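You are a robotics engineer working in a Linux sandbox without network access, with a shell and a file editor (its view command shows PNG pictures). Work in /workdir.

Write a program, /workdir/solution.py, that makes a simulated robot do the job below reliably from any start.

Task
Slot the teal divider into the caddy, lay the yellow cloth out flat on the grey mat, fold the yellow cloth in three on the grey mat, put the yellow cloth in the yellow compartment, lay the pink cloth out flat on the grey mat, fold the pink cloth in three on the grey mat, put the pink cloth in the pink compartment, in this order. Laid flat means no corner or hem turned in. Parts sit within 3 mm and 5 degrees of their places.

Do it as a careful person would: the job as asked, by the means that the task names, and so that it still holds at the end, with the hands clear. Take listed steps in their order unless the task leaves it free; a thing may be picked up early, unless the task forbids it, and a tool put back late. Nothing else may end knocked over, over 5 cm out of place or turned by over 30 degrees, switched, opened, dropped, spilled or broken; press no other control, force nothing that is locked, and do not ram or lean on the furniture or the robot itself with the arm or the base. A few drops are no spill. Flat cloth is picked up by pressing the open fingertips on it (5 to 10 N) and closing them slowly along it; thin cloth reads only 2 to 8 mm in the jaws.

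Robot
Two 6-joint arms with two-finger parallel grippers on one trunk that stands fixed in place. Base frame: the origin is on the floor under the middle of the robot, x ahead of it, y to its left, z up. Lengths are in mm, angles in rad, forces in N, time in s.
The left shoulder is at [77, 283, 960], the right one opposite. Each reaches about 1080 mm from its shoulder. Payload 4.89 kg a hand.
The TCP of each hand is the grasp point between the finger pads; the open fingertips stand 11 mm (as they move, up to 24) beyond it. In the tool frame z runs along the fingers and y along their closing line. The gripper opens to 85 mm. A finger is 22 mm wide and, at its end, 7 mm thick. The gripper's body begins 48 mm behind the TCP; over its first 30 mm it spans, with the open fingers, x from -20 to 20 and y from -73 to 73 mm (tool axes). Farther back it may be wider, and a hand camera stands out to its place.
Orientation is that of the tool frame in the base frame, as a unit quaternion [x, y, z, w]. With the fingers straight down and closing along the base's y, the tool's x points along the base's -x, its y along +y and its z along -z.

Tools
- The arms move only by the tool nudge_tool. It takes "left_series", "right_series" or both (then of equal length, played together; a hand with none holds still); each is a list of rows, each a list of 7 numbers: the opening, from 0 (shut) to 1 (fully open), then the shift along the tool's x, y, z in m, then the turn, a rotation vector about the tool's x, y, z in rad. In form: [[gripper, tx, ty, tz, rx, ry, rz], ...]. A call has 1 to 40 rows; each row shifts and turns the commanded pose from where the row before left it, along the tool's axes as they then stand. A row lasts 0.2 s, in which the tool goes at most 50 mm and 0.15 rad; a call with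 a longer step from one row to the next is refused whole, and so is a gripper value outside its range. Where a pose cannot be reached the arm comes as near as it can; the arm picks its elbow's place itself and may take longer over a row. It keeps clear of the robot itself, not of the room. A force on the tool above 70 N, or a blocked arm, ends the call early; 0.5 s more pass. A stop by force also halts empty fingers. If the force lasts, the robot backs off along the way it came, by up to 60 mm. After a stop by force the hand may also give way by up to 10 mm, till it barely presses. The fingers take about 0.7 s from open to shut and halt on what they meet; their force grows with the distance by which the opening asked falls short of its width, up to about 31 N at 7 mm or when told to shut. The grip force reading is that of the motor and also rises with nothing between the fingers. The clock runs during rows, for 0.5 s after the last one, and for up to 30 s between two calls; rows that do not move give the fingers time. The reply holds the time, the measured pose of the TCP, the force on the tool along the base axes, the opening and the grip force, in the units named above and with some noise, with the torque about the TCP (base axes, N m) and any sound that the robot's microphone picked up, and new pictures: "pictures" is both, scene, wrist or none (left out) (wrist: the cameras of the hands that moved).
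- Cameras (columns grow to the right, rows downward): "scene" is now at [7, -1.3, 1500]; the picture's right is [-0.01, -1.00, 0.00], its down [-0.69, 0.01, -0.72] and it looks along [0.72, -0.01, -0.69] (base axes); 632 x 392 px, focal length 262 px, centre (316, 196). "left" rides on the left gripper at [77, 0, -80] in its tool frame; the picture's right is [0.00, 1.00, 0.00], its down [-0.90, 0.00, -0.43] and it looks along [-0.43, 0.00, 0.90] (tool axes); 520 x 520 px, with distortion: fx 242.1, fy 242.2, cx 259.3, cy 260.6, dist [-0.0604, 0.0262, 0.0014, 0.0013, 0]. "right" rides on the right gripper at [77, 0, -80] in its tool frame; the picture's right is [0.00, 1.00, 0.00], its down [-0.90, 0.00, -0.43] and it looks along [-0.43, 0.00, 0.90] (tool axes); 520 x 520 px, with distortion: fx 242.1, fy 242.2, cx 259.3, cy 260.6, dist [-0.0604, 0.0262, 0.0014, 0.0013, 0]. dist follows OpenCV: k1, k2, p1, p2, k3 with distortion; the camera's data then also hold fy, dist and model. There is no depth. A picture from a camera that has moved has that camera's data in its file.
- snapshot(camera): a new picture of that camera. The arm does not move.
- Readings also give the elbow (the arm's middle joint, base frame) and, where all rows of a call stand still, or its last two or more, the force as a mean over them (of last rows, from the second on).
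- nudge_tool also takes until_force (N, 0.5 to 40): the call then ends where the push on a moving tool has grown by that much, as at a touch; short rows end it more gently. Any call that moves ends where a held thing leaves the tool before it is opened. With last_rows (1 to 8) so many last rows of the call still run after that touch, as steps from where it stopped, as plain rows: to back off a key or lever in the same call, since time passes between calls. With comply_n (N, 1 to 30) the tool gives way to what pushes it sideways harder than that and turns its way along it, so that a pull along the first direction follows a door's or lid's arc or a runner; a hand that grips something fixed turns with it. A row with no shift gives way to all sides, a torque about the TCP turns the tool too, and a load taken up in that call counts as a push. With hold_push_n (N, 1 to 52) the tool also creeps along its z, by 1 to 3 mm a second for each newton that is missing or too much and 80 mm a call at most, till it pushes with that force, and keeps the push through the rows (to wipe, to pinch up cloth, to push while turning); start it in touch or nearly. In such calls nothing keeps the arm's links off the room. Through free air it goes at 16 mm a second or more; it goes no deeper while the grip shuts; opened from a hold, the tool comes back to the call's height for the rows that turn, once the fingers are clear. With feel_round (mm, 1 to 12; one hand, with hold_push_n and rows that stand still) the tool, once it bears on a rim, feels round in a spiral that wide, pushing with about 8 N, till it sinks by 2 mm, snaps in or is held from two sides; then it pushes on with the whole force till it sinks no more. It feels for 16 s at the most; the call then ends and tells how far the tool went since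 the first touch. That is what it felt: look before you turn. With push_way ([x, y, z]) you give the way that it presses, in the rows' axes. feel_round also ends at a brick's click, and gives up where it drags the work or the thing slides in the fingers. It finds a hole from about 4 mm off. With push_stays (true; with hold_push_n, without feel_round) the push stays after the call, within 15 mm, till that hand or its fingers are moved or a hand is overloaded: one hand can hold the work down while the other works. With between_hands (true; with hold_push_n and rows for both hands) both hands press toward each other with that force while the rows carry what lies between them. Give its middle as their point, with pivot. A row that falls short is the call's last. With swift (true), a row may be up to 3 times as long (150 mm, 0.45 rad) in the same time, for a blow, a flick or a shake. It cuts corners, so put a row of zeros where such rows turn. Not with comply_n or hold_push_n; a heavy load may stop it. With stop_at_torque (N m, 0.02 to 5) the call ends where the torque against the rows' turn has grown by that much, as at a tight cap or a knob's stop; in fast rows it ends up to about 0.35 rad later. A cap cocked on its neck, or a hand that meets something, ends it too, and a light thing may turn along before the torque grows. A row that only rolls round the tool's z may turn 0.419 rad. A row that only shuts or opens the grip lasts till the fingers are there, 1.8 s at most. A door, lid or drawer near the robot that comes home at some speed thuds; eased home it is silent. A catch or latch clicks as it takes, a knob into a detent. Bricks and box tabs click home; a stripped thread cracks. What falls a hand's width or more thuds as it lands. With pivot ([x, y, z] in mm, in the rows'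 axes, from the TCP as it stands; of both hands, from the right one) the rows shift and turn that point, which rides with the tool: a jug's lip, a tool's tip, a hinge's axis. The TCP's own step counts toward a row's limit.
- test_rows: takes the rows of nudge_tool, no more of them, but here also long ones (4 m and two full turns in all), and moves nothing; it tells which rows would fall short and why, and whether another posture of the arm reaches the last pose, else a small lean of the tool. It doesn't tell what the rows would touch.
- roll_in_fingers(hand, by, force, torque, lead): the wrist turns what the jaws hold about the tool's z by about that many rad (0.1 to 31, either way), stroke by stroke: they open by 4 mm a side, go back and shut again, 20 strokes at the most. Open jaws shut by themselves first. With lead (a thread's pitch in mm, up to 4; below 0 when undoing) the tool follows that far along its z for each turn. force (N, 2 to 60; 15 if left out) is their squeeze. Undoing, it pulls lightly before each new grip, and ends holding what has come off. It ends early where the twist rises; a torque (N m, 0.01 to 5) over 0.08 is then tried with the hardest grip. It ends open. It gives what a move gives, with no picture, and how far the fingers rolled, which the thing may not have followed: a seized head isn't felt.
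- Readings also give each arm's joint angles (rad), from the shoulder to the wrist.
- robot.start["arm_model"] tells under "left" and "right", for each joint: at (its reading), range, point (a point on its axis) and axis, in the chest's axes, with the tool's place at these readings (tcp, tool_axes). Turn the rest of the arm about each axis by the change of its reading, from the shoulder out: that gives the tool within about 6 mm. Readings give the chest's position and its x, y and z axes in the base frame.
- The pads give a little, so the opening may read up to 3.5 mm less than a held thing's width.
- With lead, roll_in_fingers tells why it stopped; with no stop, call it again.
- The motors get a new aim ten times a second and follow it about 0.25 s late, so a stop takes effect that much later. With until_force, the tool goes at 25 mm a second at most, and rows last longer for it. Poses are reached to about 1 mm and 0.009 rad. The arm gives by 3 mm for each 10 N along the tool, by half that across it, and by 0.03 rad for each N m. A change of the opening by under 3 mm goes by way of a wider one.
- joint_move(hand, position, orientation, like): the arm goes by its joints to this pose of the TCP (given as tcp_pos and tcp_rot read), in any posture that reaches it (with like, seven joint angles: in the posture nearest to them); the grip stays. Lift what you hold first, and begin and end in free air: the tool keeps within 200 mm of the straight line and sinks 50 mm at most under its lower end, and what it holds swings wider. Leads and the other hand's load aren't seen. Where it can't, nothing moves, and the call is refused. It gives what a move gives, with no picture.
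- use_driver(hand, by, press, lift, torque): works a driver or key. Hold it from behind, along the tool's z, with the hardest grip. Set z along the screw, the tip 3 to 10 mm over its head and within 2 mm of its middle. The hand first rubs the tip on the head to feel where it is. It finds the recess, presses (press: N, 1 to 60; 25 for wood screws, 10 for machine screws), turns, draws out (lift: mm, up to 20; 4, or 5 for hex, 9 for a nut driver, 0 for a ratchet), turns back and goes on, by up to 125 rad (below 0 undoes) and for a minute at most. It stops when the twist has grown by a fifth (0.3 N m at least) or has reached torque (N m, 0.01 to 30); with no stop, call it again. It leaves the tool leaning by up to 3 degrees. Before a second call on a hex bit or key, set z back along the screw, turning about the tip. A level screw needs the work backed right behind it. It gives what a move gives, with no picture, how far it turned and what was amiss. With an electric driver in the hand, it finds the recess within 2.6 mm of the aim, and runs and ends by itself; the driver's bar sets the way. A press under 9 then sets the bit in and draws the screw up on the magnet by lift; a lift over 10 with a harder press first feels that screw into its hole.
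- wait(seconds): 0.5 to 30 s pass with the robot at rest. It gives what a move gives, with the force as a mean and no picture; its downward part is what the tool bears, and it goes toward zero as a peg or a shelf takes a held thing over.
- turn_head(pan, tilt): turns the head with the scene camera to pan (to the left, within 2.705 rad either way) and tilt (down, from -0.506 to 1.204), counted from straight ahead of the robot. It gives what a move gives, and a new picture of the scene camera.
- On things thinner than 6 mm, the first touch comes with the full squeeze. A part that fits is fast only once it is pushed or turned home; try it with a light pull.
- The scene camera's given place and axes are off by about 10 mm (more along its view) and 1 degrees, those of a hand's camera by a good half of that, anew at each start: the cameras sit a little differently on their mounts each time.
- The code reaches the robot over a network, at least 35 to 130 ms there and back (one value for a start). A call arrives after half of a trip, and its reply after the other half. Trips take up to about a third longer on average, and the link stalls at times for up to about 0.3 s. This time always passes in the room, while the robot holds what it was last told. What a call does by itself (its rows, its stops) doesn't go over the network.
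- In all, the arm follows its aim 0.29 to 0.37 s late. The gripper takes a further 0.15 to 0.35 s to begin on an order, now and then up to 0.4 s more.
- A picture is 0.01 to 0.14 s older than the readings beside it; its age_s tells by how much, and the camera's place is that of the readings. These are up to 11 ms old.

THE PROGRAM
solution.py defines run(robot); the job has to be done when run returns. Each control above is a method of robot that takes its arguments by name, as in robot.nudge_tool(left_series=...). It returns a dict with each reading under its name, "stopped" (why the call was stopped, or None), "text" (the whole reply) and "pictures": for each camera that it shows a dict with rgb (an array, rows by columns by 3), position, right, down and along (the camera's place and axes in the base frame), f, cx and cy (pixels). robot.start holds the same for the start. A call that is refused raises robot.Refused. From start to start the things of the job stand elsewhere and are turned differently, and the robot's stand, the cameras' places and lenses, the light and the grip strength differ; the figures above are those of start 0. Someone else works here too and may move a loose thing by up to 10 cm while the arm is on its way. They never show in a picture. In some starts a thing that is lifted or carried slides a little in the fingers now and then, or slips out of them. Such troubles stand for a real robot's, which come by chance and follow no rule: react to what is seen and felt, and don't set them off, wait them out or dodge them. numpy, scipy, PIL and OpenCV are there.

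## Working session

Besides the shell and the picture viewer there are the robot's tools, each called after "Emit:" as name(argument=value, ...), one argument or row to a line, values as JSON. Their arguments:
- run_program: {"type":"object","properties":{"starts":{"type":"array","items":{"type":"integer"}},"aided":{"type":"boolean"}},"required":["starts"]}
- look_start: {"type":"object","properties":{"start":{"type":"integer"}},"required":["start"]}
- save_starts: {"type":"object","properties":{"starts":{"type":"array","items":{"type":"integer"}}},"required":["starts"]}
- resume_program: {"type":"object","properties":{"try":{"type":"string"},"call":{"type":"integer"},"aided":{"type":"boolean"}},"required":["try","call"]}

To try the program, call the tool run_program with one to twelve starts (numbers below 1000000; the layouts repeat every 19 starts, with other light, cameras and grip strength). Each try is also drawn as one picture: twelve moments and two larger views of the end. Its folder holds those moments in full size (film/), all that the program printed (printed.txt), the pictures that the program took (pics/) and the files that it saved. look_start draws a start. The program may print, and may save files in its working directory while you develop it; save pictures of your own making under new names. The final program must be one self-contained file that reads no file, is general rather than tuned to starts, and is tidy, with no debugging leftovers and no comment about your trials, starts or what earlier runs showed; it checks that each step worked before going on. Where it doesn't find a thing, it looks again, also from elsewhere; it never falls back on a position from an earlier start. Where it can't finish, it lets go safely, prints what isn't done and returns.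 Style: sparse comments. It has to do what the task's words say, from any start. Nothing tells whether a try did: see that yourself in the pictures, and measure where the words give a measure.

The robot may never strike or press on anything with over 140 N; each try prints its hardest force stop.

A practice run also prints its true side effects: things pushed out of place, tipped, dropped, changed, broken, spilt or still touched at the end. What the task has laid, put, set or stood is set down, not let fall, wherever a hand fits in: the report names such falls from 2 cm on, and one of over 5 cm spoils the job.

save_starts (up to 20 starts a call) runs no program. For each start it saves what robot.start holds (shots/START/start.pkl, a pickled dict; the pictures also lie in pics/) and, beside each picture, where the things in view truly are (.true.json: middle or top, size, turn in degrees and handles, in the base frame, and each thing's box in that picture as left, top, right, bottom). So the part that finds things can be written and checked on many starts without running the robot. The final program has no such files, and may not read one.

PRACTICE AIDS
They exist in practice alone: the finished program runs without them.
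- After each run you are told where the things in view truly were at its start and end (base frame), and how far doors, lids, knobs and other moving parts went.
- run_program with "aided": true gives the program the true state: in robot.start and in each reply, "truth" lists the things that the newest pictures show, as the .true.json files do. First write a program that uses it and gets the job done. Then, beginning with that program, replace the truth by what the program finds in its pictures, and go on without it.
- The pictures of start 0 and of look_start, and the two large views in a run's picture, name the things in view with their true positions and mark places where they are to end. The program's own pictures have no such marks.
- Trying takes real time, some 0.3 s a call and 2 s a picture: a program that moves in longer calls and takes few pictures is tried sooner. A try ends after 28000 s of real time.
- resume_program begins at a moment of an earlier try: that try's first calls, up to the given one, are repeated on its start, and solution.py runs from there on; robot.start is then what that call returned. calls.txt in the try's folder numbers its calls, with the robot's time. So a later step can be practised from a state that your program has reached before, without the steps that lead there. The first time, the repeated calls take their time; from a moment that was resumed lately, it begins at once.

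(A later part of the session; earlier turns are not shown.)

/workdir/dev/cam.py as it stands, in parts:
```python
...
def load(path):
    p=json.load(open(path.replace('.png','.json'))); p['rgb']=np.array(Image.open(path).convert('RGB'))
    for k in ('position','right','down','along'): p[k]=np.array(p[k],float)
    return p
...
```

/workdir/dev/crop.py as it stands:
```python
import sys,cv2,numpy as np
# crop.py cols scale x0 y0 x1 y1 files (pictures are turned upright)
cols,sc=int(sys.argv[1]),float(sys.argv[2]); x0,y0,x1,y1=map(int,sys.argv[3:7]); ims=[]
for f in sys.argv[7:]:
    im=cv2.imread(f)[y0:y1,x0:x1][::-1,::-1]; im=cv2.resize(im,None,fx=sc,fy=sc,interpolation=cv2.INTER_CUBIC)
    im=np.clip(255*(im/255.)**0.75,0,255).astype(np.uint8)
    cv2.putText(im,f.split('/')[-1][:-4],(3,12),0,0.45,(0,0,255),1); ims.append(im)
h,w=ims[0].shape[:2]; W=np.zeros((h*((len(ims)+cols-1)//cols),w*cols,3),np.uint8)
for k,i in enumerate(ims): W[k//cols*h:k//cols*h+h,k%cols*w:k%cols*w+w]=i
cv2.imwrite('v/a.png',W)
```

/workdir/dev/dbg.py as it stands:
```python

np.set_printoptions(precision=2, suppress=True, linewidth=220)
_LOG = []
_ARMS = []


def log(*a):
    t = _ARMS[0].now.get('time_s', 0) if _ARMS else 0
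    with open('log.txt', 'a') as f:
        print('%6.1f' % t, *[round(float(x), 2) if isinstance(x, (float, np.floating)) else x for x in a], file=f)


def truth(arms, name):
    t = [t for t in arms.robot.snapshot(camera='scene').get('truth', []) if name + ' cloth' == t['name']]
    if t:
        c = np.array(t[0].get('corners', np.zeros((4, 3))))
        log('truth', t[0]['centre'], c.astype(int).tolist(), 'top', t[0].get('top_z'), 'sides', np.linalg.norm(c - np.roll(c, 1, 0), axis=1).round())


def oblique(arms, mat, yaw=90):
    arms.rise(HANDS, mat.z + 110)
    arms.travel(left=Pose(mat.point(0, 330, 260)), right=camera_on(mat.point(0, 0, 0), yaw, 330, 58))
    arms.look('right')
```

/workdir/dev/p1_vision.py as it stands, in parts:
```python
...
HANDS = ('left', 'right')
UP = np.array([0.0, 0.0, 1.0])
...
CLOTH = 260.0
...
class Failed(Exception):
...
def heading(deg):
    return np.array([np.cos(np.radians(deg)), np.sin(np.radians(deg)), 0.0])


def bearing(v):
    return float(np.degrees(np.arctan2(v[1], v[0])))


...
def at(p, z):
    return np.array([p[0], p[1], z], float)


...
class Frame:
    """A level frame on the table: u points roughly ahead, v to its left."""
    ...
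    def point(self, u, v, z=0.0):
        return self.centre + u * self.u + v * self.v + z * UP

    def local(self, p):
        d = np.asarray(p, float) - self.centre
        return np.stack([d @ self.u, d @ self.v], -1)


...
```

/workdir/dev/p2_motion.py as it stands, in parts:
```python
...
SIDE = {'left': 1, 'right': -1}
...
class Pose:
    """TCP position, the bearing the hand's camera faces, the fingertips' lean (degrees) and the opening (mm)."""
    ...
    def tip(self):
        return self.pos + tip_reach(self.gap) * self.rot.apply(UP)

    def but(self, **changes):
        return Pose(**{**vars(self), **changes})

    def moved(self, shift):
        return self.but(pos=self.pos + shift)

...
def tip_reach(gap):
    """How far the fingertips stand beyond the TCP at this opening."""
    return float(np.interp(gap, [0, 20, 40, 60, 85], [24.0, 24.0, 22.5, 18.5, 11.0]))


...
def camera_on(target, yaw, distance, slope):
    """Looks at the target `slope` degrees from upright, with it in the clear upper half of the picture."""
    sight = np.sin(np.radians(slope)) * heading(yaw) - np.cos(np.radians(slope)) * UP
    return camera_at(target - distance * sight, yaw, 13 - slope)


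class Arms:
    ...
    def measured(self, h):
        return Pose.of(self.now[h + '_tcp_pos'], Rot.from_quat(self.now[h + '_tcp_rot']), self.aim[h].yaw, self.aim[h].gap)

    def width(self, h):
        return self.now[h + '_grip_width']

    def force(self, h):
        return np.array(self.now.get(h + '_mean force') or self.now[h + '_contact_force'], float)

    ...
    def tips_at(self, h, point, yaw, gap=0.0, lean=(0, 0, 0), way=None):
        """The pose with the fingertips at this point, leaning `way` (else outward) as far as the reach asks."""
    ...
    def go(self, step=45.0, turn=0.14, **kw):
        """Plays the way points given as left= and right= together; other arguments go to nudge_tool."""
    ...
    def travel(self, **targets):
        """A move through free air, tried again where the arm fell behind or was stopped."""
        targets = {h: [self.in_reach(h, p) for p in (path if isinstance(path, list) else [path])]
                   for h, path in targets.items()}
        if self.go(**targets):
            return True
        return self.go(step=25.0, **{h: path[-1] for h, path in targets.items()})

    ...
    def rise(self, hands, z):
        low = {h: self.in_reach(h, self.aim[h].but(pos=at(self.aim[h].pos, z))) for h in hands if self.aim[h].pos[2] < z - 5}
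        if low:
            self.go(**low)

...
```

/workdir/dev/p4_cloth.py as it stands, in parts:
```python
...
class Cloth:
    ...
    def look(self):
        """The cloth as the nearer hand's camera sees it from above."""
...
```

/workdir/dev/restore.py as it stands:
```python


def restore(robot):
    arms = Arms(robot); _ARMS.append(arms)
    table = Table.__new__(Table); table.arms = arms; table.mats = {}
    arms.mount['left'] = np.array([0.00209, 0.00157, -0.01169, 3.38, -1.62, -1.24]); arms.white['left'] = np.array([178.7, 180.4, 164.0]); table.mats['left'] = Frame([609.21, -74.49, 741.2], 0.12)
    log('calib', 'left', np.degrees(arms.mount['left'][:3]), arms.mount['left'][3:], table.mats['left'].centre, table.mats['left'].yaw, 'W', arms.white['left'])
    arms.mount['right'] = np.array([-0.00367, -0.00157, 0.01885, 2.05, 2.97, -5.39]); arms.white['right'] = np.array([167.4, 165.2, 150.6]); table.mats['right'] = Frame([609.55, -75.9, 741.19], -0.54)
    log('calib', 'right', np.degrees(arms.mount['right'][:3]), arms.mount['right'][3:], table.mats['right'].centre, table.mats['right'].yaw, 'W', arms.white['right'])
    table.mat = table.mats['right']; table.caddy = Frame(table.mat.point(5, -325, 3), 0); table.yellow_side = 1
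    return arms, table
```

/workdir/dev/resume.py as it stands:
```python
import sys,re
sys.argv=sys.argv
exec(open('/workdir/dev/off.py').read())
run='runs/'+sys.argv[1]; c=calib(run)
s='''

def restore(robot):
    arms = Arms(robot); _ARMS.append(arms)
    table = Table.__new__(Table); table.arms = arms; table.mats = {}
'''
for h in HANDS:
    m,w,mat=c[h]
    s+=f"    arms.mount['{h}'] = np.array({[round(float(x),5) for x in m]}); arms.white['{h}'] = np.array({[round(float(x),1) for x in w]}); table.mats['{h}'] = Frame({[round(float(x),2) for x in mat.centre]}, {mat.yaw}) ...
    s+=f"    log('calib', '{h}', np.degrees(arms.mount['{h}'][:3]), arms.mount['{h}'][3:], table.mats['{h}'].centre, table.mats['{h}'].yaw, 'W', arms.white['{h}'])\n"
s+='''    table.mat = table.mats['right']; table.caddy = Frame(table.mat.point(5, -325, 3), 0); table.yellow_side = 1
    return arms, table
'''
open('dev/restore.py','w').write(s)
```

View /workdir/v/a.png

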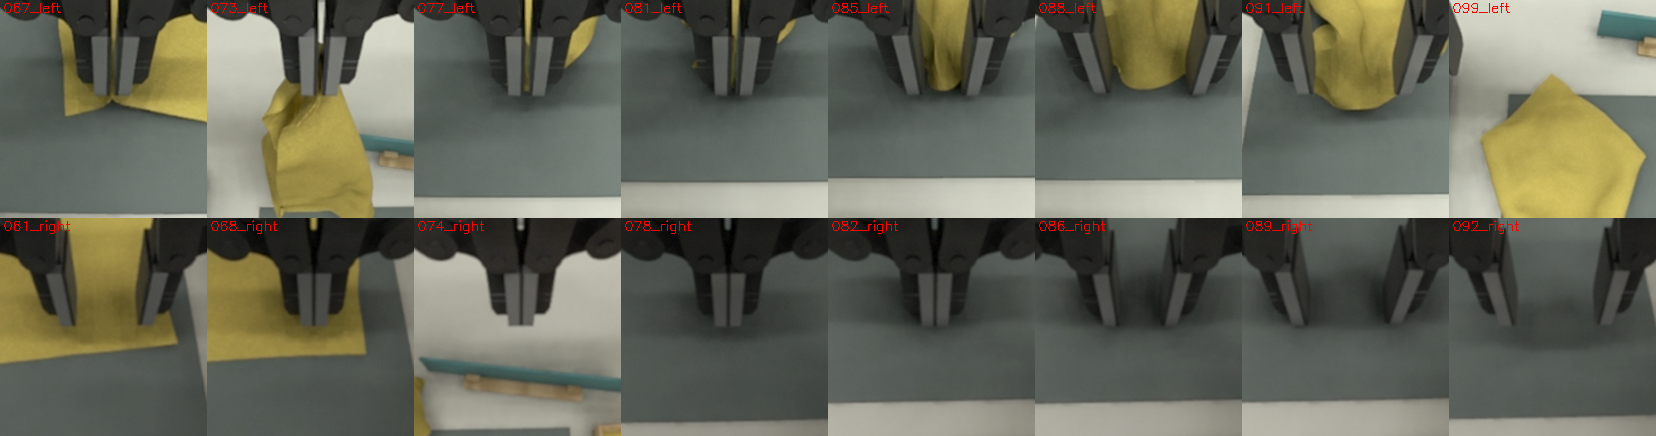

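```bash
cd /workdir && cat > /tmp/a.py <<'EOF'
import json,glob,pickle,numpy as np
for s in range(19):
    tr=json.load(open(glob.glob(f'shots/{s}/pics/*scene.true.json')[0])); tr=tr if isinstance(tr,list) else tr['things']
    d={t['name']:t for t in tr}
    st=pickle.load(open(f'shots/{s}/start.pkl','rb'))
    g=lambda n:(d[n].get('centre') or d[n].get('top'))[:2]
    print(s,'mat',g('grey mat'),'tub',g('wash tub'),d['wash tub']['yaw']+90,'rest',g('caddy divider'),np.round(st['left_tcp_pos']))
print([ (k,v) for k,v in d['grey mat'].items()])
print(sorted(d))
EOF
python3 /tmp/a.py; nproc; free -g | head -2
```

```text
0 mat [760.0, -25.0] tub [792.0, 311.0] 5.0 rest [1021.0, -112.0] [ 675.  360. 1068.]
1 mat [660.0, -75.0] tub [685.0, 230.0] -7.0 rest [904.0, -158.0] [ 623.  295. 1084.]
2 mat [760.0, -125.0] tub [798.0, 194.0] -6.0 rest [1006.0, -160.0] [ 541.  146. 1078.]
3 mat [710.0, 25.0] tub [797.0, 307.0] 1.0 rest [925.0, 15.0] [ 589.  283. 1037.]
4 mat [610.0, -75.0] tub [644.0, 258.0] 2.0 rest [845.0, -176.0] [ 675.  317. 1024.]
5 mat [660.0, 25.0] tub [696.0, 342.0] 5.0 rest [898.0, -115.0] [ 499.  255. 1059.]
6 mat [660.0, -25.0] tub [748.0, 296.0] -14.0 rest [908.0, -57.0] [ 650.  356. 1052.]
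7 mat [710.0, -25.0] tub [827.0, 280.0] -20.0 rest [950.0, -119.0] [ 632.  245. 1060.]
8 mat [610.0, -75.0] tub [726.0, 243.0] -13.0 rest [850.0, -88.0] [ 645.  264. 1060.]
9 mat [710.0, -25.0] tub [750.0, 277.0] 4.0 rest [967.0, -86.0] [ 645.  321. 1013.]
10 mat [660.0, 25.0] tub [762.0, 319.0] -4.0 rest [891.0, 35.0] [ 672.  332. 1015.]
11 mat [660.0, 25.0] tub [703.0, 317.0] -1.0 rest [878.0, 23.0] [ 657.  360. 1041.]
12 mat [710.0, 75.0] tub [774.0, 375.0] -3.0 rest [958.0, 84.0] [ 528.  345. 1024.]
13 mat [660.0, -25.0] tub [734.0, 298.0] 11.0 rest [880.0, -11.0] [ 673.  359. 1022.]
14 mat [710.0, -75.0] tub [722.0, 210.0] -1.0 rest [961.0, -185.0] [ 652.  234. 1034.]
15 mat [660.0, 75.0] tub [688.0, 382.0] -2.0 rest [924.0, -5.0] [585. 375. 999.]
16 mat [610.0, -75.0] tub [704.0, 250.0] 9.0 rest [843.0, -91.0] [ 658.  262. 1034.]
17 mat [760.0, 25.0] tub [791.0, 314.0] 0.0 rest [1010.0, -75.0] [ 687.  314. 1036.]
18 mat [660.0, -75.0] tub [779.0, 207.0] 2.0 rest [883.0, -155.0] [ 522.  206. 1085.]
[('name', 'grey mat'), ('top', [660.0, -75.0, 742.0]), ('size', [326.0, 326.0]), ('yaw', -90.0)]
['caddy divider', 'cloth caddy', 'divider rest', 'grey mat', 'pink cloth', 'pink compartment', 'ring cutter', 'tin', 'wash tub', 'yellow cloth', 'yellow compartment']
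2
               total        used        free      shared  buff/cache   available
Mem:               3           0           3           0           0           3
```

```bash
cd /workdir && python3 - <<'EOF' >> dev/dbg.py
import pickle,numpy as np
print('\n_STARTS =', [np.round(pickle.load(open(f'/workdir/shots/{s}/start.pkl','rb'))['left_tcp_pos']).astype(int).tolist() for s in range(19)])
print('''

def layout(robot):
    return int(np.argmin(np.linalg.norm(np.array(_STARTS) - robot.start['left_tcp_pos'], axis=1)))


def thing(reply, name):
    return [t for t in reply['truth'] if t['name'] == name][0]''')
EOF
cat > dev/lab.py <<'EOF'

class Lab:
    def __init__(self, robot):
        self.robot = robot
        self.arms = Arms(robot); _ARMS.append(self.arms)
        self.mat = Frame(thing(robot.start, 'grey mat')['top'], 0)

    def corners(self, name, reply=None):
        t = thing(reply or self.robot.snapshot(camera='scene'), name + ' cloth')
        c = np.array(t['corners']); d = c - c.mean(0)
        k = {(e, s): c[np.argmax(d[:, 0] * e + d[:, 1] * s)] for e in (-1, 1) for s in (-1, 1)}
        n = np.linalg.norm
        log('TRUTH centre', self.mat.local(c.mean(0)), 'z', [int(p[2] - 743) for p in k.values()], 'top', t['top_z'] - 743,
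            'near/far/right/left', np.array([n(k[-1, 1] - k[-1, -1]), n(k[1, 1] - k[1, -1]), n(k[1, -1] - k[-1, -1]), n(k[1, 1] - k[-1, 1])]).round())
        return k

    def shots(self):
        for h in HANDS: self.arms.look(h)

    def survey(self, name):
        arms, mat = self.arms, self.mat
        arms.rise(HANDS, mat.z + 110)
        arms.travel(left=Pose(mat.point(0, 330, 260)), right=camera_on(mat.centre, 20, 330, 30))
        return self.corners(name, self.robot.snapshot(camera='right'))

    def pose(self, h, point, gap=0, lean=np.zeros(3)):
        return self.arms.tips_at(h, point, self.yaw[h], gap, lean, way=heading(self.yaw[h]) if self.mode == 'across' else None)

    def take(self, k, end, mode, gap, flap, aside, z):
        arms = self.arms
        self.mode, self.end, self.gap, self.flap, self.aside = mode, end, gap, flap, aside
        a, b = k[end, 1], k[end, -1]
        edge = Frame(at((a + b) / 2, self.mat.z), bearing(a - b) - 90)
        turn = {'across': 90, 'along': 0, 'diag': 45}[mode]
        self.turn = {h: -SIDE[h] * (turn if mode != 'diag' else 45 * end) for h in HANDS}
        self.yaw = {h: edge.yaw + self.turn[h] for h in HANDS}
        self.o = {h: np.array([end * np.sin(np.radians(turn)), SIDE[h] * np.cos(np.radians(turn))]) for h in HANDS}
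        out = {h: self.o[h][0] * edge.u + self.o[h][1] * edge.v for h in HANDS}
        side = {h: {'across': SIDE[h] * edge.v, 'along': end * edge.u, 'diag': 0 * UP}[mode] for h in HANDS}
        pts = {h: at(k[end, SIDE[h]] - out[h] * (flap + gap / 2) - side[h] * aside, z) for h in HANDS}
        poses = {h: self.pose(h, pts[h], gap) for h in HANDS}
        arms.travel(**{h: [p.moved(100 * UP), p.moved(40 * UP)] for h, p in poses.items()})
        arms.go(**{h: p.moved(4 * UP) for h, p in poses.items()}, step=12)
        todo = list(HANDS)
        for attempt in range(3):
            arms.go(**{h: [arms.aim[h]] * 10 for h in todo}, hold_push_n=9)
            log('pressed', [(h, (arms.measured(h).tip - poses[h].tip).round(1), arms.force(h)) for h in todo])
            gaps = [*np.arange(gap - 4, 0, -4), 0, 0, 0]
            arms.go(**{h: [arms.aim[h].but(gap=g).moved(-out[h] * (gap - g) / 2 + 0.01 * i * UP) for i, g in enumerate(gaps)] for h in todo}, hold_push_n=9)
            arms.go(**{h: arms.aim[h].moved(10 * UP) for h in todo}, step=10)
            log('pinched', [(h, arms.width(h)) for h in todo])
            todo = [h for h in todo if arms.width(h) < 1]
            if not todo: break
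            arms.go(**{h: [poses[h].moved(12 * UP - 6 * out[h])] * 3 + [poses[h].moved(3 * UP - 6 * out[h])] for h in todo})
        else:
            raise Failed('pinch')
        self.shots()
        self.span = np.linalg.norm(arms.aim['left'].tip - arms.aim['right'].tip)
        self.edge = Frame(at((arms.aim['left'].tip + arms.aim['right'].tip) / 2, self.mat.z), edge.yaw)
        self.inset = {'across': flap + gap / 2, 'along': aside, 'diag': (flap + gap / 2) * 0.7}[mode]

    def both(self, frame, path, **kw):
        self.yaw = {h: frame.yaw + self.turn[h] for h in HANDS}
        full = [tuple(p) + (0, 0)[len(p) - 2:] for p in path]
        return self.arms.go(**{h: [self.pose(h, frame.point(u * self.end, SIDE[h] * (self.span / 2 + dv), z), 0, lean * self.end * frame.u)
                                   for u, z, dv, lean in full] for h in HANDS}, **kw)

    def lay(self, style, stretch):
        arms, mat, end = self.arms, self.mat, self.end
        hang = CLOTH - self.inset - self.gap / 2
        self.both(self.edge, [(-10, 50), (-90, hang + 45)], step=35)
        self.both(mat, [(-165, hang + 45)], step=40)
        if stretch:
            self.span = 250
            self.both(mat, [(-165, hang + 45)], step=4, until_force=1.5)
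            self.span = np.linalg.norm(arms.aim['left'].tip - arms.aim['right'].tip) - 4
        log('span', self.span)
        ou, ov = abs(self.o['left'])
        last = CLOTH / 2 - self.inset - ou * self.gap / 2 - 8 * ou
        lean = 45 if style == 'R3' else 0
        top = self.flap + 6
        self.both(mat, [(-165, hang + 10), (-120, hang - 30, 0, lean / 2), (-10, hang / 2, 0, lean), (last - 20, top + 12, 0, lean), (last + 8 * ou, top, 0, lean)], step=30)
        out = {h: self.o[h][0] * mat.u + self.o[h][1] * mat.v for h in HANDS}
        if style == 'R1':
            self.both(mat, [(last - 14 * ou, 12, -12 * ov), (last, 5, -2 * ov)], step=8)
        if style == 'R3':
            self.both(mat, [(last + 4, 9, 0, lean), (last, 6)], step=8)
        self.shots()
        if style == 'R2':
            arms.go(**{h: [arms.aim[h].but(gap=g).moved(out[h] * g / 2 + UP * (tip_reach(g) - 24)) for g in (15, 30, 45, 60)] for h in HANDS})
        else:
            arms.go(**{h: [arms.aim[h]] * 6 for h in HANDS}, hold_push_n=5)
            log('down', [(arms.measured(h).tip[2] - mat.z, arms.force(h)) for h in HANDS])
            arms.go(**{h: [arms.aim[h].but(gap=g).moved(out[h] * g * (0.5 + 0.2 * ou) + 0.01 * i * UP) for i, g in enumerate((5, 10, 15, 20, 25, 30, 35, 40, 40, 40))] for h in HANDS}, hold_push_n=5)
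        arms.rise(HANDS, mat.z + 55)
        self.shots()
EOF
cat > dev/e12.py <<'EOF'

def run(robot):
    lab = Lab(robot)
    V = {1: ('across', 20, 17, 'R1'), 4: ('across', 20, 17, 'R3'), 5: ('across', 4, 17, 'R2'), 6: ('along', 20, 12, 'R1'),
         8: ('along', 4, 12, 'R2'), 11: ('diag', 25, 0, 'R1'), 14: ('diag', 15, 0, 'R2'), 16: ('across', 20, 17, 'R2')}
    mode, flap, aside, style = V[layout(robot)]
    log('VARIANT', mode, flap, aside, style)
    k = lab.corners('yellow', robot.start)
    lab.take(k, 1, 'across', 32, flap if mode == 'across' else 20, 24, 746)
    lab.lay(style, True)
    k = lab.survey('yellow')
    lab.take(k, -1, mode, 32, flap, aside, 744)
    lab.lay(style, False)
    k = lab.survey('yellow')
EOF
cat > build.sh <<'EOF'
#!/bin/bash
cd /workdir; R=""; if [ -n "$2" ]; then python3 dev/resume.py $2; R=dev/restore.py; fi
L=""; grep -q "Lab(" dev/$1.py && L=dev/lab.py
cat dev/p1_vision.py dev/p2_motion.py dev/p3_divider.py dev/p4_cloth.py dev/dbg.py $R $L dev/$1.py > solution.py; python3 -m py_compile solution.py && wc -l solution.py; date
EOF
./build.sh e12
```

```text
1147 solution.py
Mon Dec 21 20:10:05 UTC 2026
```

Emit:
run_program(
  starts=[1,4,5,6,8,11,14,16],
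  aided=true,
)

```text
start 1: the program ran to its end; ended at 65 s after 43 calls; force stops 0; side effects: none; picture: runs/017_start1/film.png
truly, at the start (base frame, mm): caddy divider middle [904.0, -158.0, 768.0], turned -101.0 degrees; yellow cloth middle [596.0, 238.0, 756.0]; grey mat top [660.0, -75.0, 742.0], turned -90.0 degrees; yellow compartment top [665.0, -335.0, 745.0], turned -90.0 degrees; pink cloth middle [769.0, 218.0, 757.0]; pink compartment top [665.0, -465.0, 745.0], turned -90.0 degrees; cloth caddy middle [665.0, -400.0, 760.0], turned -90.0 degrees; wash tub middle [685.0, 230.0, 757.0], turned -97.0 degrees; tin middle [615.0, 420.0, 749.0], turned -78.0 degrees; ring cutter middle [715.0, 420.0, 750.0], turned -90.0 degrees; pink box right front ear middle [589.0, 518.0, 741.0], turned to -0.0 degrees (shut 90.0, open 0.0); pink box right side middle [691.0, 518.0, 741.0], turned to 0.0 degrees (shut 90.0, open 0.0); pink box right back ear middle [793.0, 518.0, 741.0], turned to 0.0 degrees (shut 90.0, open 0.0)
truly, at the end (base frame, mm): caddy divider middle [904.0, -158.0, 768.0], turned -101.0 degrees; yellow cloth middle [656.0, -77.0, 745.0]; grey mat top [660.0, -75.0, 742.0], turned -90.0 degrees; yellow compartment top [665.0, -335.0, 745.0], turned -90.0 degrees; pink cloth middle [767.0, 218.0, 757.0]; pink compartment top [665.0, -465.0, 745.0], turned -90.0 degrees; wash tub middle [685.0, 229.0, 757.0], turned -97.0 degrees; tin middle [615.0, 420.0, 749.0], turned -78.0 degrees; ring cutter middle [715.0, 420.0, 750.0], turned -90.0 degrees; pink box right side middle [691.0, 518.0, 741.0], turned to 0.0 degrees (shut 90.0, open 0.0); pink box right front ear middle [589.0, 518.0, 741.0], turned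 to -0.0 degrees (shut 90.0, open 0.0); cloth caddy middle [665.0, -400.0, 760.0], turned -90.0 degrees; divider rest middle [904.0, -158.0, 749.0], turned -101.0 degrees; pink box right back ear middle [793.0, 518.0, 741.0], turned to 0.0 degrees (shut 90.0, open 0.0); pink box right lid wing middle [893.0, 529.0, 741.0], turned to 0.0 degrees (shut 90.0, open 0.0)
truly, parts that move: pink box right front ear turns from 90 (shut) to 0 (open) degrees: -0 at the start, -0 to -0 on the way, -0 at the end; pink box right side turns from 90 (shut) to 0 (open) degrees: 0 at the start, 0 to 0 on the way, 0 at the end; pink box right back ear turns from 90 (shut) to 0 (open) degrees: 0 at the start, 0 to 0 on the way, 0 at the end; pink box right lid wing turns from 90 (shut) to 0 (open) degrees: 0 at the start, 0 to 0 on the way, 0 at the end; pink box front wall turns from 90 (shut) to 0 (open) degrees: -0 at the start, -0 to -0 on the way, -0 at the end; pink box wall top turns from 90 (shut) to 0 (open) degrees: -0 at the start, -0 to -0 on the way, -0 at the end; pink box inner wall turns from 90 (shut) to 0 (open) degrees: -0 at the start, -0 to -0 on the way, -0 at the end

start 4: the program ran to its end; ended at 70 s after 43 calls; force stops 0; side effects: none; picture: runs/017_start4/film.png
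truly, at the start (base frame, mm): caddy divider middle [845.0, -176.0, 768.0], turned -98.0 degrees; yellow cloth middle [555.0, 252.0, 756.0]; grey mat top [610.0, -75.0, 742.0], turned -90.0 degrees; yellow compartment top [615.0, -335.0, 745.0], turned -90.0 degrees; pink cloth middle [729.0, 261.0, 757.0]; pink compartment top [615.0, -465.0, 745.0], turned -90.0 degrees; wash tub middle [644.0, 258.0, 757.0], turned -88.0 degrees; ring cutter middle [665.0, 420.0, 750.0], turned -90.0 degrees; tin middle [565.0, 420.0, 749.0], turned -78.0 degrees; pink box right side middle [641.0, 518.0, 741.0], turned to 0.0 degrees (shut 90.0, open 0.0); pink box right back ear middle [743.0, 518.0, 741.0], turned to 0.0 degrees (shut 90.0, open 0.0); cloth caddy middle [615.0, -400.0, 760.0], turned -90.0 degrees; pink box right front ear middle [539.0, 518.0, 741.0], turned to -0.0 degrees (shut 90.0, open 0.0); pink box right lid wing middle [843.0, 529.0, 741.0], turned to 0.0 degrees (shut 90.0, open 0.0); divider rest middle [845.0, -176.0, 749.0], turned -98.0 degrees; pink box middle [641.0, 630.0, 741.0], turned -90.0 degrees
truly, at the end (base frame, mm): caddy divider middle [845.0, -176.0, 768.0], turned -98.0 degrees; yellow cloth middle [605.0, -76.0, 745.0]; grey mat top [610.0, -75.0, 742.0], turned -90.0 degrees; yellow compartment top [615.0, -335.0, 745.0], turned -90.0 degrees; pink cloth middle [727.0, 260.0, 757.0]; pink compartment top [615.0, -465.0, 745.0], turned -90.0 degrees; wash tub middle [643.0, 258.0, 757.0], turned -88.0 degrees; tin middle [565.0, 420.0, 749.0], turned -78.0 degrees; ring cutter middle [665.0, 420.0, 750.0], turned -90.0 degrees; pink box right side middle [641.0, 518.0, 741.0], turned to 0.0 degrees (shut 90.0, open 0.0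); pink box right front ear middle [539.0, 518.0, 741.0], turned to -0.0 degrees (shut 90.0, open 0.0); cloth caddy middle [615.0, -400.0, 760.0], turned -90.0 degrees; divider rest middle [845.0, -176.0, 749.0], turned -98.0 degrees; pink box right back ear middle [743.0, 518.0, 741.0], turned to 0.0 degrees (shut 90.0, open 0.0); pink box right lid wing middle [843.0, 529.0, 741.0], turned to 0.0 degrees (shut 90.0, open 0.0)
truly, parts that move: pink box right side turns from 90 (shut) to 0 (open) degrees: 0 at the start, 0 to 0 on the way, 0 at the end; pink box right back ear turns from 90 (shut) to 0 (open) degrees: 0 at the start, 0 to 0 on the way, 0 at the end; pink box right front ear turns from 90 (shut) to 0 (open) degrees: -0 at the start, -0 to -0 on the way, -0 at the end; pink box right lid wing turns from 90 (shut) to 0 (open) degrees: 0 at the start, 0 to 0 on the way, 0 at the end; pink box front wall turns from 90 (shut) to 0 (open) degrees: -0 at the start, -0 to -0 on the way, -0 at the end; pink box wall top turns from 90 (shut) to 0 (open) degrees: -0 at the start, -0 to -0 on the way, -0 at the end; pink box inner wall turns from 90 (shut) to 0 (open) degrees: -0 at the start, -0 to -0 on the way, -0 at the end

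start 5: the program ran to its end; ended at 66 s after 43 calls; force stops 0; side effects: none; picture: runs/017_start5/film.png
truly, at the start (base frame, mm): caddy divider middle [898.0, -115.0, 768.0], turned -71.0 degrees; yellow cloth middle [608.0, 331.0, 756.0]; grey mat top [660.0, 25.0, 742.0], turned -90.0 degrees; yellow compartment top [665.0, -235.0, 745.0], turned -90.0 degrees; pink cloth middle [781.0, 349.0, 757.0]; pink compartment top [665.0, -365.0, 745.0], turned -90.0 degrees; cloth caddy middle [665.0, -300.0, 760.0], turned -90.0 degrees; wash tub middle [696.0, 342.0, 757.0], turned -85.0 degrees; tin middle [615.0, 520.0, 749.0], turned -78.0 degrees; divider rest middle [898.0, -115.0, 749.0], turned -71.0 degrees
truly, at the end (base frame, mm): caddy divider middle [898.0, -115.0, 768.0], turned -71.0 degrees; yellow cloth middle [648.0, 19.0, 746.0]; grey mat top [660.0, 25.0, 742.0], turned -90.0 degrees; yellow compartment top [665.0, -235.0, 745.0], turned -90.0 degrees; pink cloth middle [780.0, 349.0, 757.0]; pink compartment top [665.0, -365.0, 745.0], turned -90.0 degrees; wash tub middle [696.0, 342.0, 757.0], turned -85.0 degrees; tin middle [615.0, 520.0, 749.0], turned -78.0 degrees; ring cutter middle [715.0, 520.0, 750.0], turned -90.0 degrees; pink box right side middle [691.0, 618.0, 741.0], turned to 0.0 degrees (shut 90.0, open 0.0); pink box right front ear middle [589.0, 618.0, 741.0], turned to -0.0 degrees (shut 90.0, open 0.0); cloth caddy middle [665.0, -300.0, 760.0], turned -90.0 degrees; pink box right back ear middle [793.0, 618.0, 741.0], turned to 0.0 degrees (shut 90.0, open 0.0); divider rest middle [898.0, -115.0, 749.0], turned -71.0 degrees; pink box right lid wing middle [893.0, 629.0, 741.0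], turned to 0.0 degrees (shut 90.0, open 0.0)
truly, parts that move: pink box right side turns from 90 (shut) to 0 (open) degrees: 0 at the start, 0 to 0 on the way, 0 at the end; pink box right front ear turns from 90 (shut) to 0 (open) degrees: -0 at the start, -0 to -0 on the way, -0 at the end; pink box right back ear turns from 90 (shut) to 0 (open) degrees: 0 at the start, 0 to 0 on the way, 0 at the end; pink box right lid wing turns from 90 (shut) to 0 (open) degrees: 0 at the start, 0 to 0 on the way, 0 at the end; pink box front wall turns from 90 (shut) to 0 (open) degrees: -0 at the start, -0 to -0 on the way, -0 at the end; pink box wall top turns from 90 (shut) to 0 (open) degrees: -0 at the start, -0 to -0 on the way, -0 at the end; pink box inner wall turns from 90 (shut) to 0 (open) degrees: -0 at the start, -0 to -0 on the way, -0 at the end

start 6: the program ran to its end; ended at 72 s after 47 calls; force stops 0; side effects: none; picture: runs/017_start6/film.png
truly, at the start (base frame, mm): caddy divider middle [908.0, -57.0, 768.0], turned -78.0 degrees; yellow cloth middle [661.0, 314.0, 756.0]; grey mat top [660.0, -25.0, 742.0], turned -90.0 degrees; yellow compartment top [665.0, -285.0, 745.0], turned -90.0 degrees; pink cloth middle [831.0, 275.0, 757.0]; pink compartment top [665.0, -415.0, 745.0], turned -90.0 degrees; tin middle [615.0, 470.0, 749.0], turned -78.0 degrees; wash tub middle [748.0, 296.0, 757.0], turned -104.0 degrees; ring cutter middle [715.0, 470.0, 750.0], turned -90.0 degrees; cloth caddy middle [665.0, -350.0, 760.0], turned -90.0 degrees; pink box right side middle [691.0, 568.0, 741.0], turned to 0.0 degrees (shut 90.0, open 0.0); pink box right front ear middle [589.0, 568.0, 741.0], turned to -0.0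 degrees (shut 90.0, open 0.0); pink box right back ear middle [793.0, 568.0, 741.0], turned to 0.0 degrees (shut 90.0, open 0.0)
truly, at the end (base frame, mm): caddy divider middle [908.0, -57.0, 768.0], turned -78.0 degrees; yellow cloth middle [648.0, -31.0, 746.0]; grey mat top [660.0, -25.0, 742.0], turned -90.0 degrees; yellow compartment top [665.0, -285.0, 745.0], turned -90.0 degrees; pink cloth middle [829.0, 275.0, 757.0]; pink compartment top [665.0, -415.0, 745.0], turned -90.0 degrees; wash tub middle [748.0, 296.0, 757.0], turned -104.0 degrees; tin middle [615.0, 470.0, 749.0], turned -78.0 degrees; ring cutter middle [715.0, 470.0, 750.0], turned -90.0 degrees; pink box right side middle [691.0, 568.0, 741.0], turned to 0.0 degrees (shut 90.0, open 0.0); pink box right front ear middle [589.0, 568.0, 741.0], turned to -0.0 degrees (shut 90.0, open 0.0); cloth caddy middle [665.0, -350.0, 760.0], turned -90.0 degrees; divider rest middle [908.0, -57.0, 749.0], turned -78.0 degrees; pink box right back ear middle [793.0, 568.0, 741.0], turned to 0.0 degrees (shut 90.0, open 0.0); pink box right lid wing middle [893.0, 579.0, 741.0], turned to 0.0 degrees (shut 90.0, open 0.0)
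truly, parts that move: pink box right side turns from 90 (shut) to 0 (open) degrees: 0 at the start, 0 to 0 on the way, 0 at the end; pink box right front ear turns from 90 (shut) to 0 (open) degrees: -0 at the start, -0 to -0 on the way, -0 at the end; pink box right back ear turns from 90 (shut) to 0 (open) degrees: 0 at the start, 0 to 0 on the way, 0 at the end; pink box right lid wing turns from 90 (shut) to 0 (open) degrees: 0 at the start, 0 to 0 on the way, 0 at the end; pink box back wall turns from 90 (shut) to 0 (open) degrees: -0 at the start, -0 to -0 on the way, -0 at the end; pink box front wall turns from 90 (shut) to 0 (open) degrees: -0 at the start, -0 to -0 on the way, -0 at the end; pink box wall top turns from 90 (shut) to 0 (open) degrees: -0 at the start, -0 to -0 on the way, -0 at the end; pink box inner wall turns from 90 (shut) to 0 (open) degrees: -0 at the start, -0 to -0 on the way, -0 at the end

start 8: the program ran to its end; ended at 66 s after 43 calls; force stops 1, the hardest at 70 N; side effects: none; picture: runs/017_start8/film.png
truly, at the start (base frame, mm): caddy divider middle [850.0, -88.0, 768.0], turned -95.0 degrees; yellow cloth middle [639.0, 259.0, 756.0]; grey mat top [610.0, -75.0, 742.0], turned -90.0 degrees; yellow compartment top [615.0, -335.0, 745.0], turned -90.0 degrees; pink cloth middle [810.0, 223.0, 757.0]; pink compartment top [615.0, -465.0, 745.0], turned -90.0 degrees; wash tub middle [726.0, 243.0, 757.0], turned -103.0 degrees; cloth caddy middle [615.0, -400.0, 760.0], turned -90.0 degrees; ring cutter middle [665.0, 420.0, 750.0], turned -90.0 degrees; tin middle [565.0, 420.0, 749.0], turned -78.0 degrees; pink box right side middle [641.0, 518.0, 741.0], turned to 0.0 degrees (shut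 90.0, open 0.0); pink box right back ear middle [743.0, 518.0, 741.0], turned to 0.0 degrees (shut 90.0, open 0.0); pink box right front ear middle [539.0, 518.0, 741.0], turned to -0.0 degrees (shut 90.0, open 0.0)
truly, at the end (base frame, mm): caddy divider middle [850.0, -88.0, 768.0], turned -95.0 degrees; yellow cloth middle [603.0, -80.0, 746.0]; grey mat top [610.0, -75.0, 742.0], turned -90.0 degrees; yellow compartment top [615.0, -335.0, 745.0], turned -90.0 degrees; pink cloth middle [807.0, 223.0, 757.0]; pink compartment top [615.0, -465.0, 745.0], turned -90.0 degrees; wash tub middle [726.0, 242.0, 757.0], turned -103.0 degrees; tin middle [565.0, 420.0, 749.0], turned -78.0 degrees; ring cutter middle [665.0, 420.0, 750.0], turned -90.0 degrees; pink box right side middle [641.0, 518.0, 741.0], turned to 0.0 degrees (shut 90.0, open 0.0); pink box right front ear middle [539.0, 518.0, 741.0], turned to -0.0 degrees (shut 90.0, open 0.0); divider rest middle [850.0, -88.0, 749.0], turned -95.0 degrees; cloth caddy middle [615.0, -400.0, 760.0], turned -90.0 degrees; pink box right back ear middle [743.0, 518.0, 741.0], turned to 0.0 degrees (shut 90.0, open 0.0); pink box right lid wing middle [843.0, 529.0, 741.0], turned to 0.0 degrees (shut 90.0, open 0.0)
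truly, parts that move: pink box right side turns from 90 (shut) to 0 (open) degrees: 0 at the start, 0 to 0 on the way, 0 at the end; pink box right back ear turns from 90 (shut) to 0 (open) degrees: 0 at the start, 0 to 0 on the way, 0 at the end; pink box right front ear turns from 90 (shut) to 0 (open) degrees: -0 at the start, -0 to -0 on the way, -0 at the end; pink box right lid wing turns from 90 (shut) to 0 (open) degrees: 0 at the start, 0 to 0 on the way, 0 at the end; pink box back wall turns from 90 (shut) to 0 (open) degrees: -0 at the start, -0 to -0 on the way, -0 at the end; pink box front wall turns from 90 (shut) to 0 (open) degrees: -0 at the start, -0 to -0 on the way, -0 at the end; pink box wall top turns from 90 (shut) to 0 (open) degrees: -0 at the start, -0 to -0 on the way, -0 at the end

start 11: the program ran to its end; ended at 68 s after 43 calls; force stops 0; side effects: none; picture: runs/017_start11/film.png
truly, at the start (base frame, mm): caddy divider middle [878.0, 23.0, 768.0], turned -84.0 degrees; yellow cloth middle [614.0, 315.0, 756.0]; grey mat top [660.0, 25.0, 742.0], turned -90.0 degrees; yellow compartment top [665.0, -235.0, 745.0], turned -90.0 degrees; pink cloth middle [789.0, 315.0, 757.0]; pink compartment top [665.0, -365.0, 745.0], turned -90.0 degrees; wash tub middle [703.0, 317.0, 757.0], turned -91.0 degrees; cloth caddy middle [665.0, -300.0, 760.0], turned -90.0 degrees; tin middle [615.0, 520.0, 749.0], turned -78.0 degrees; ring cutter middle [715.0, 520.0, 750.0], turned -90.0 degrees; pink box right side middle [691.0, 618.0, 741.0], turned to 0.0 degrees (shut 90.0, open 0.0); pink box right front ear middle [589.0, 618.0, 741.0], turned to -0.0 degrees (shut 90.0, open 0.0); pink box right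 back ear middle [793.0, 618.0, 741.0], turned to 0.0 degrees (shut 90.0, open 0.0)
truly, at the end (base frame, mm): caddy divider middle [878.0, 23.0, 768.0], turned -84.0 degrees; yellow cloth middle [656.0, 21.0, 744.0]; grey mat top [660.0, 25.0, 742.0], turned -90.0 degrees; yellow compartment top [665.0, -235.0, 745.0], turned -90.0 degrees; pink cloth middle [787.0, 314.0, 757.0]; pink compartment top [665.0, -365.0, 745.0], turned -90.0 degrees; wash tub middle [703.0, 316.0, 757.0], turned -91.0 degrees; tin middle [615.0, 520.0, 749.0], turned -78.0 degrees; ring cutter middle [715.0, 520.0, 750.0], turned -90.0 degrees; divider rest middle [878.0, 23.0, 749.0], turned -84.0 degrees; pink box right side middle [691.0, 618.0, 741.0], turned to 0.0 degrees (shut 90.0, open 0.0); pink box right front ear middle [589.0, 618.0, 741.0], turned to -0.0 degrees (shut 90.0, open 0.0); cloth caddy middle [665.0, -300.0, 760.0], turned -90.0 degrees; pink box right back ear middle [793.0, 618.0, 741.0], turned to 0.0 degrees (shut 90.0, open 0.0); pink box right lid wing middle [893.0, 629.0, 741.0], turned to 0.0 degrees (shut 90.0, open 0.0)
truly, parts that move: pink box right side turns from 90 (shut) to 0 (open) degrees: 0 at the start, 0 to 0 on the way, 0 at the end; pink box right front ear turns from 90 (shut) to 0 (open) degrees: -0 at the start, -0 to -0 on the way, -0 at the end; pink box right back ear turns from 90 (shut) to 0 (open) degrees: 0 at the start, 0 to 0 on the way, 0 at the end; pink box right lid wing turns from 90 (shut) to 0 (open) degrees: 0 at the start, 0 to 0 on the way, 0 at the end; pink box front wall turns from 90 (shut) to 0 (open) degrees: -0 at the start, -0 to -0 on the way, -0 at the end; pink box wall top turns from 90 (shut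) to 0 (open) degrees: -0 at the start, -0 to -0 on the way, -0 at the end; pink box inner wall turns from 90 (shut) to 0 (open) degrees: -0 at the start, -0 to -0 on the way, -0 at the end

start 14: the program ran to its end; ended at 67 s after 43 calls; force stops 0; side effects: none; picture: runs/017_start14/film.png
truly, at the start (base frame, mm): caddy divider middle [961.0, -185.0, 768.0], turned -109.0 degrees; yellow cloth middle [633.0, 209.0, 756.0]; grey mat top [710.0, -75.0, 742.0], turned -90.0 degrees; yellow compartment top [715.0, -335.0, 745.0], turned -90.0 degrees; pink cloth middle [807.0, 207.0, 757.0]; pink compartment top [715.0, -465.0, 745.0], turned -90.0 degrees; cloth caddy middle [715.0, -400.0, 760.0], turned -90.0 degrees; wash tub middle [722.0, 210.0, 757.0], turned -91.0 degrees; tin middle [665.0, 420.0, 749.0], turned -78.0 degrees; ring cutter middle [765.0, 420.0, 750.0], turned -90.0 degrees; pink box right front ear middle [639.0, 518.0, 741.0], turned to -0.0 degrees (shut 90.0, open 0.0); pink box right side middle [741.0, 518.0, 741.0], turned to 0.0 degrees (shut 90.0, open 0.0); divider rest middle [961.0, -185.0, 749.0], turned -109.0 degrees
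truly, at the end (base frame, mm): caddy divider middle [961.0, -185.0, 768.0], turned -109.0 degrees; yellow cloth middle [697.0, -84.0, 745.0]; grey mat top [710.0, -75.0, 742.0], turned -90.0 degrees; yellow compartment top [715.0, -335.0, 745.0], turned -90.0 degrees; pink cloth middle [805.0, 207.0, 757.0]; pink compartment top [715.0, -465.0, 745.0], turned -90.0 degrees; wash tub middle [722.0, 210.0, 757.0], turned -91.0 degrees; tin middle [665.0, 420.0, 749.0], turned -78.0 degrees; ring cutter middle [765.0, 420.0, 750.0], turned -90.0 degrees; pink box right side middle [741.0, 518.0, 741.0], turned to 0.0 degrees (shut 90.0, open 0.0); pink box right front ear middle [639.0, 518.0, 741.0], turned to -0.0 degrees (shut 90.0, open 0.0); cloth caddy middle [715.0, -400.0, 760.0], turned -90.0 degrees; pink box right back ear middle [843.0, 518.0, 741.0], turned to 0.0 degrees (shut 90.0, open 0.0); divider rest middle [961.0, -185.0, 749.0], turned -109.0 degrees; pink box right lid wing middle [943.0, 529.0, 741.0], turned to 0.0 degrees (shut 90.0, open 0.0)
truly, parts that move: pink box right front ear turns from 90 (shut) to 0 (open) degrees: -0 at the start, -0 to -0 on the way, -0 at the end; pink box right side turns from 90 (shut) to 0 (open) degrees: 0 at the start, 0 to 0 on the way, 0 at the end; pink box right back ear turns from 90 (shut) to 0 (open) degrees: 0 at the start, 0 to 0 on the way, 0 at the end; pink box front wall turns from 90 (shut) to 0 (open) degrees: -0 at the start, -0 to -0 on the way, -0 at the end; pink box wall top turns from 90 (shut) to 0 (open) degrees: -0 at the start, -0 to -0 on the way, -0 at the end; pink box right lid wing turns from 90 (shut) to 0 (open) degrees: 0 at the start, 0 to 0 on the way, 0 at the end;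 pink box inner wall turns from 90 (shut) to 0 (open) degrees: -0 at the start, -0 to -0 on the way, -0 at the end

start 16: the program ran to its end; ended at 56 s after 39 calls; force stops 0; side effects: none; picture: runs/017_start16/film.png
truly, at the start (base frame, mm): caddy divider middle [843.0, -91.0, 768.0], turned -87.0 degrees; yellow cloth middle [616.0, 233.0, 756.0]; grey mat top [610.0, -75.0, 742.0], turned -90.0 degrees; yellow compartment top [615.0, -335.0, 745.0], turned -90.0 degrees; pink cloth middle [788.0, 262.0, 757.0]; pink compartment top [615.0, -465.0, 745.0], turned -90.0 degrees; wash tub middle [704.0, 250.0, 757.0], turned -81.0 degrees; cloth caddy middle [615.0, -400.0, 760.0], turned -90.0 degrees; ring cutter middle [665.0, 420.0, 750.0], turned -90.0 degrees; divider rest middle [843.0, -91.0, 749.0], turned -87.0 degrees; tin middle [565.0, 420.0, 749.0], turned -78.0 degrees; pink box right side middle [641.0, 518.0, 741.0], turned to 0.0 degrees (shut 90.0, open 0.0); pink box right back ear middle [743.0, 518.0, 741.0], turned to 0.0 degrees (shut 90.0, open 0.0); pink box right front ear middle [539.0, 518.0, 741.0], turned to -0.0 degrees (shut 90.0, open 0.0); pink box right lid wing middle [843.0, 529.0, 741.0], turned to 0.0 degrees (shut 90.0, open 0.0)
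truly, at the end (base frame, mm): caddy divider middle [843.0, -91.0, 768.0], turned -87.0 degrees; yellow cloth middle [608.0, -75.0, 745.0]; grey mat top [610.0, -75.0, 742.0], turned -90.0 degrees; yellow compartment top [615.0, -335.0, 745.0], turned -90.0 degrees; pink cloth middle [786.0, 260.0, 757.0]; pink compartment top [615.0, -465.0, 745.0], turned -90.0 degrees; wash tub middle [704.0, 249.0, 757.0], turned -81.0 degrees; tin middle [565.0, 420.0, 749.0], turned -78.0 degrees; ring cutter middle [665.0, 420.0, 750.0], turned -90.0 degrees; pink box right side middle [641.0, 518.0, 741.0], turned to 0.0 degrees (shut 90.0, open 0.0); divider rest middle [843.0, -91.0, 749.0], turned -87.0 degrees; pink box right front ear middle [539.0, 518.0, 741.0], turned to -0.0 degrees (shut 90.0, open 0.0); cloth caddy middle [615.0, -400.0, 760.0], turned -90.0 degrees; pink box right back ear middle [743.0, 518.0, 741.0], turned to 0.0 degrees (shut 90.0, open 0.0); pink box right lid wing middle [843.0, 529.0, 741.0], turned to 0.0 degrees (shut 90.0, open 0.0)
truly, parts that move: pink box right side turns from 90 (shut) to 0 (open) degrees: 0 at the start, 0 to 0 on the way, 0 at the end; pink box right back ear turns from 90 (shut) to 0 (open) degrees: 0 at the start, 0 to 0 on the way, 0 at the end; pink box right front ear turns from 90 (shut) to 0 (open) degrees: -0 at the start, -0 to -0 on the way, -0 at the end; pink box right lid wing turns from 90 (shut) to 0 (open) degrees: 0 at the start, 0 to 0 on the way, 0 at the end; pink box back wall turns from 90 (shut) to 0 (open) degrees: -0 at the start, -0 to -0 on the way, -0 at the end; pink box front wall turns from 90 (shut) to 0 (open) degrees: -0 at the start, -0 to -0 on the way, -0 at the end; pink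 box wall top turns from 90 (shut) to 0 (open) degrees: -0 at the start, -0 to -0 on the way, -0 at the end; pink box inner wall turns from 90 (shut) to 0 (open) degrees: -0 at the start, -0 to -0 on the way, -0 at the end
```

```bash
cd /workdir; for s in 1 4 5 6 8 11 14 16; do echo "== $s"; grep -v pressed runs/017_start$s/log.txt | grep -v "stopped in row" | tail -n +1 | sed 's/np.float64//g; s/array//g' | awk 'NR!=2' | cut -c1-170; done
python3 dev/crop.py 4 1.25 100 70 420 300 $(for s in 1 4 5 6 8 11 14 16; do ls runs/017_start$s/pics/*_right.png | tail -6 | sed -n 2p; done;  for s in 1 4 5 6 8 11 14 16; do ls runs/017_start$s/pics/*_right.png | tail -1; done); ls runs/017_start1/pics/*.png | xargs -n1 basename | tr '\n' ' '
```

```text
== 1
   0.0 VARIANT across 20 17 R1
  11.2 pinched [('left', 1.8), ('right', 2.1)]
  18.7 span 176.88
  26.3 down [((2.1002400708209734), ([-0.77, -0.43,  3.78])), ((2.0000480143562527), ([0.78, 1.89, 3.03]))]
  34.2 TRUTH centre [12.25 -6.25] z [1, 1, 8, 3] top 19.0 near/far/right/left [259. 231. 228. 242.]
  45.4 pinched [('left', 1.9), ('right', 2.0)]
  49.7 span 225.01
  57.3 down [((1.20023973197965), ([-0.8 ,  0.34,  3.57])), ((10.400240069380061), ([-1.45,  0.11,  6.52]))]
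  65.4 TRUTH centre [0.   5.25] z [3, 0, 0, 1] top 21.0 near/far/right/left [240. 248. 225. 251.]
== 4
   0.0 VARIANT across 20 17 R3
  11.2 pinched [('left', 2.4), ('right', 2.5)]
  19.7 span 185.19
  29.0 down [((1.300096028808639), ([-0.72,  0.23,  3.18])), ((1.8999999999999773), ([-0.26,  0.28,  3.65]))]
  37.2 TRUTH centre [ 7.5  -7.25] z [0, 3, 3, 0] top 16.0 near/far/right/left [260. 231. 244. 247.]
  48.2 pinched [('left', 1.9), ('right', 2.1)]
  52.7 span 226.32
  61.3 down [((1.3004315158391364), ([-0.67,  0.5 ,  3.28])), ((1.4002400713011411), ([-0.86, -0.21,  3.01]))]
  69.5 TRUTH centre [-3.75  7.75] z [0, 1, 0, 0] top 16.0 near/far/right/left [251. 238. 243. 249.]
== 5
   0.0 VARIANT across 4 17 R2
  11.6 pinched [('left', 2.3), ('right', 1.9)]
  19.2 span 168.83
  30.4 TRUTH centre [  5.   -10.25] z [2, 1, 9, 9] top 24.0 near/far/right/left [248. 209. 220. 231.]
  41.9 pinched [('left', 0.0), ('right', 2.5)]
  50.0 pinched [('left', 1.9)]
  54.4 span 214.48
  65.7 TRUTH centre [-4.    0.75] z [11, 1, 6, 19] top 22.0 near/far/right/left [242. 226. 219. 234.]
== 6
   0.0 VARIANT along 20 12 R1
  11.2 pinched [('left', 1.7), ('right', 2.1)]
  18.9 span 175.95
  26.5 down [((2.1004321257486254), ([-0.91, -0.3 ,  4.28])), ((1.5000960286165537), ([-1.08, -0.39,  4.63]))]
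  34.4 TRUTH centre [13.  -6.5] z [4, 1, 0, 0] top 17.0 near/far/right/left [260. 232. 252. 237.]
  44.6 pinched [('left', 2.2), ('right', 0.0)]
  52.3 pinched [('right', 2.0)]
  56.8 span 150.28
  64.6 down [((2.000239998560005), ([-0.76,  0.78,  4.33])), ((4.500383996543974), ([1.78, 0.64, 3.37]))]
  71.6 TRUTH centre [-12.25  -9.25] z [0, 0, 0, 0] top 21.0 near/far/right/left [197. 248. 243. 253.]
== 8
   0.0 VARIANT along 4 12 R2
  11.7 pinched [('left', 2.1), ('right', 2.0)]
  20.4 span 175.85
  32.2 TRUTH centre [ -5.75 -12.75] z [5, 1, 12, 7] top 33.0 near/far/right/left [259. 234. 206. 227.]
  42.9 pinched [('left', 2.1), ('right', 0.0)]
  51.3 pinched [('right', 1.9)]
  55.8 span 182.37
  66.0 TRUTH centre [-7.   2.5] z [6, -1, 0, 0] top 20.0 near/far/right/left [212. 255. 251. 237.]
== 11
   0.0 VARIANT diag 25 0 R1
  11.3 pinched [('left', 2.1), ('right', 1.8)]
  19.5 span 184.31
  28.1 down [((2.2000480140682157), ([-0.94, -0.24,  2.6 ])), ((1.3000960286165082), ([-0.9 ,  0.3 ,  3.87]))]
  36.7 TRUTH centre [ 8. -6.] z [3, 1, 5, 3] top 18.0 near/far/right/left [260. 238. 241. 241.]
  47.3 pinched [('left', 2.1), ('right', 1.8)]
  51.6 span 179.82
  59.4 down [((1.3000479622536432), ([-0.66,  0.46,  4.26])), ((1.3000480294900854), ([-0.58, -0.21,  3.73]))]
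  68.0 TRUTH centre [-2.    2.75] z [0, 2, 9, 5] top 18.0 near/far/right/left [258. 243. 236. 255.]
== 14
   0.0 VARIANT diag 15 0 R2
  11.3 pinched [('left', 2.2), ('right', 1.6)]
  19.6 span 180.08
  31.6 TRUTH centre [-12.75  -9.  ] z [4, 3, 27, 0] top 33.0 near/far/right/left [259. 241. 205. 211.]
  42.4 pinched [('left', 1.9), ('right', 0.6)]
  50.3 pinched [('right', 1.9)]
  55.5 span 188.46
  66.9 TRUTH centre [ 3.5 -2.5] z [-1, 0, 11, 1] top 32.0 near/far/right/left [221. 239. 202. 241.]
== 16
   0.0 VARIANT across 20 17 R2
  11.4 pinched [('left', 2.3), ('right', 2.2)]
  19.1 span 175.58
  29.9 TRUTH centre [-2.   -0.25] z [0, 1, 8, 3] top 32.0 near/far/right/left [260. 229. 221. 201.]
  41.2 pinched [('left', 1.9), ('right', 1.9)]
  45.4 span 226.07
  56.2 TRUTH centre [8.75 6.  ] z [10, 2, 0, 7] top 20.0 near/far/right/left [247. 249. 219. 224.]
000_left.png 000_right.png 000_scene.png 007_left.png 008_right.png 016_left.png 017_right.png 022_left.png 023_right.png 027_right.png 034_left.png 035_right.png 042_left.png 043_right.png 048_left.png 049_right.png 053_right.png 
```

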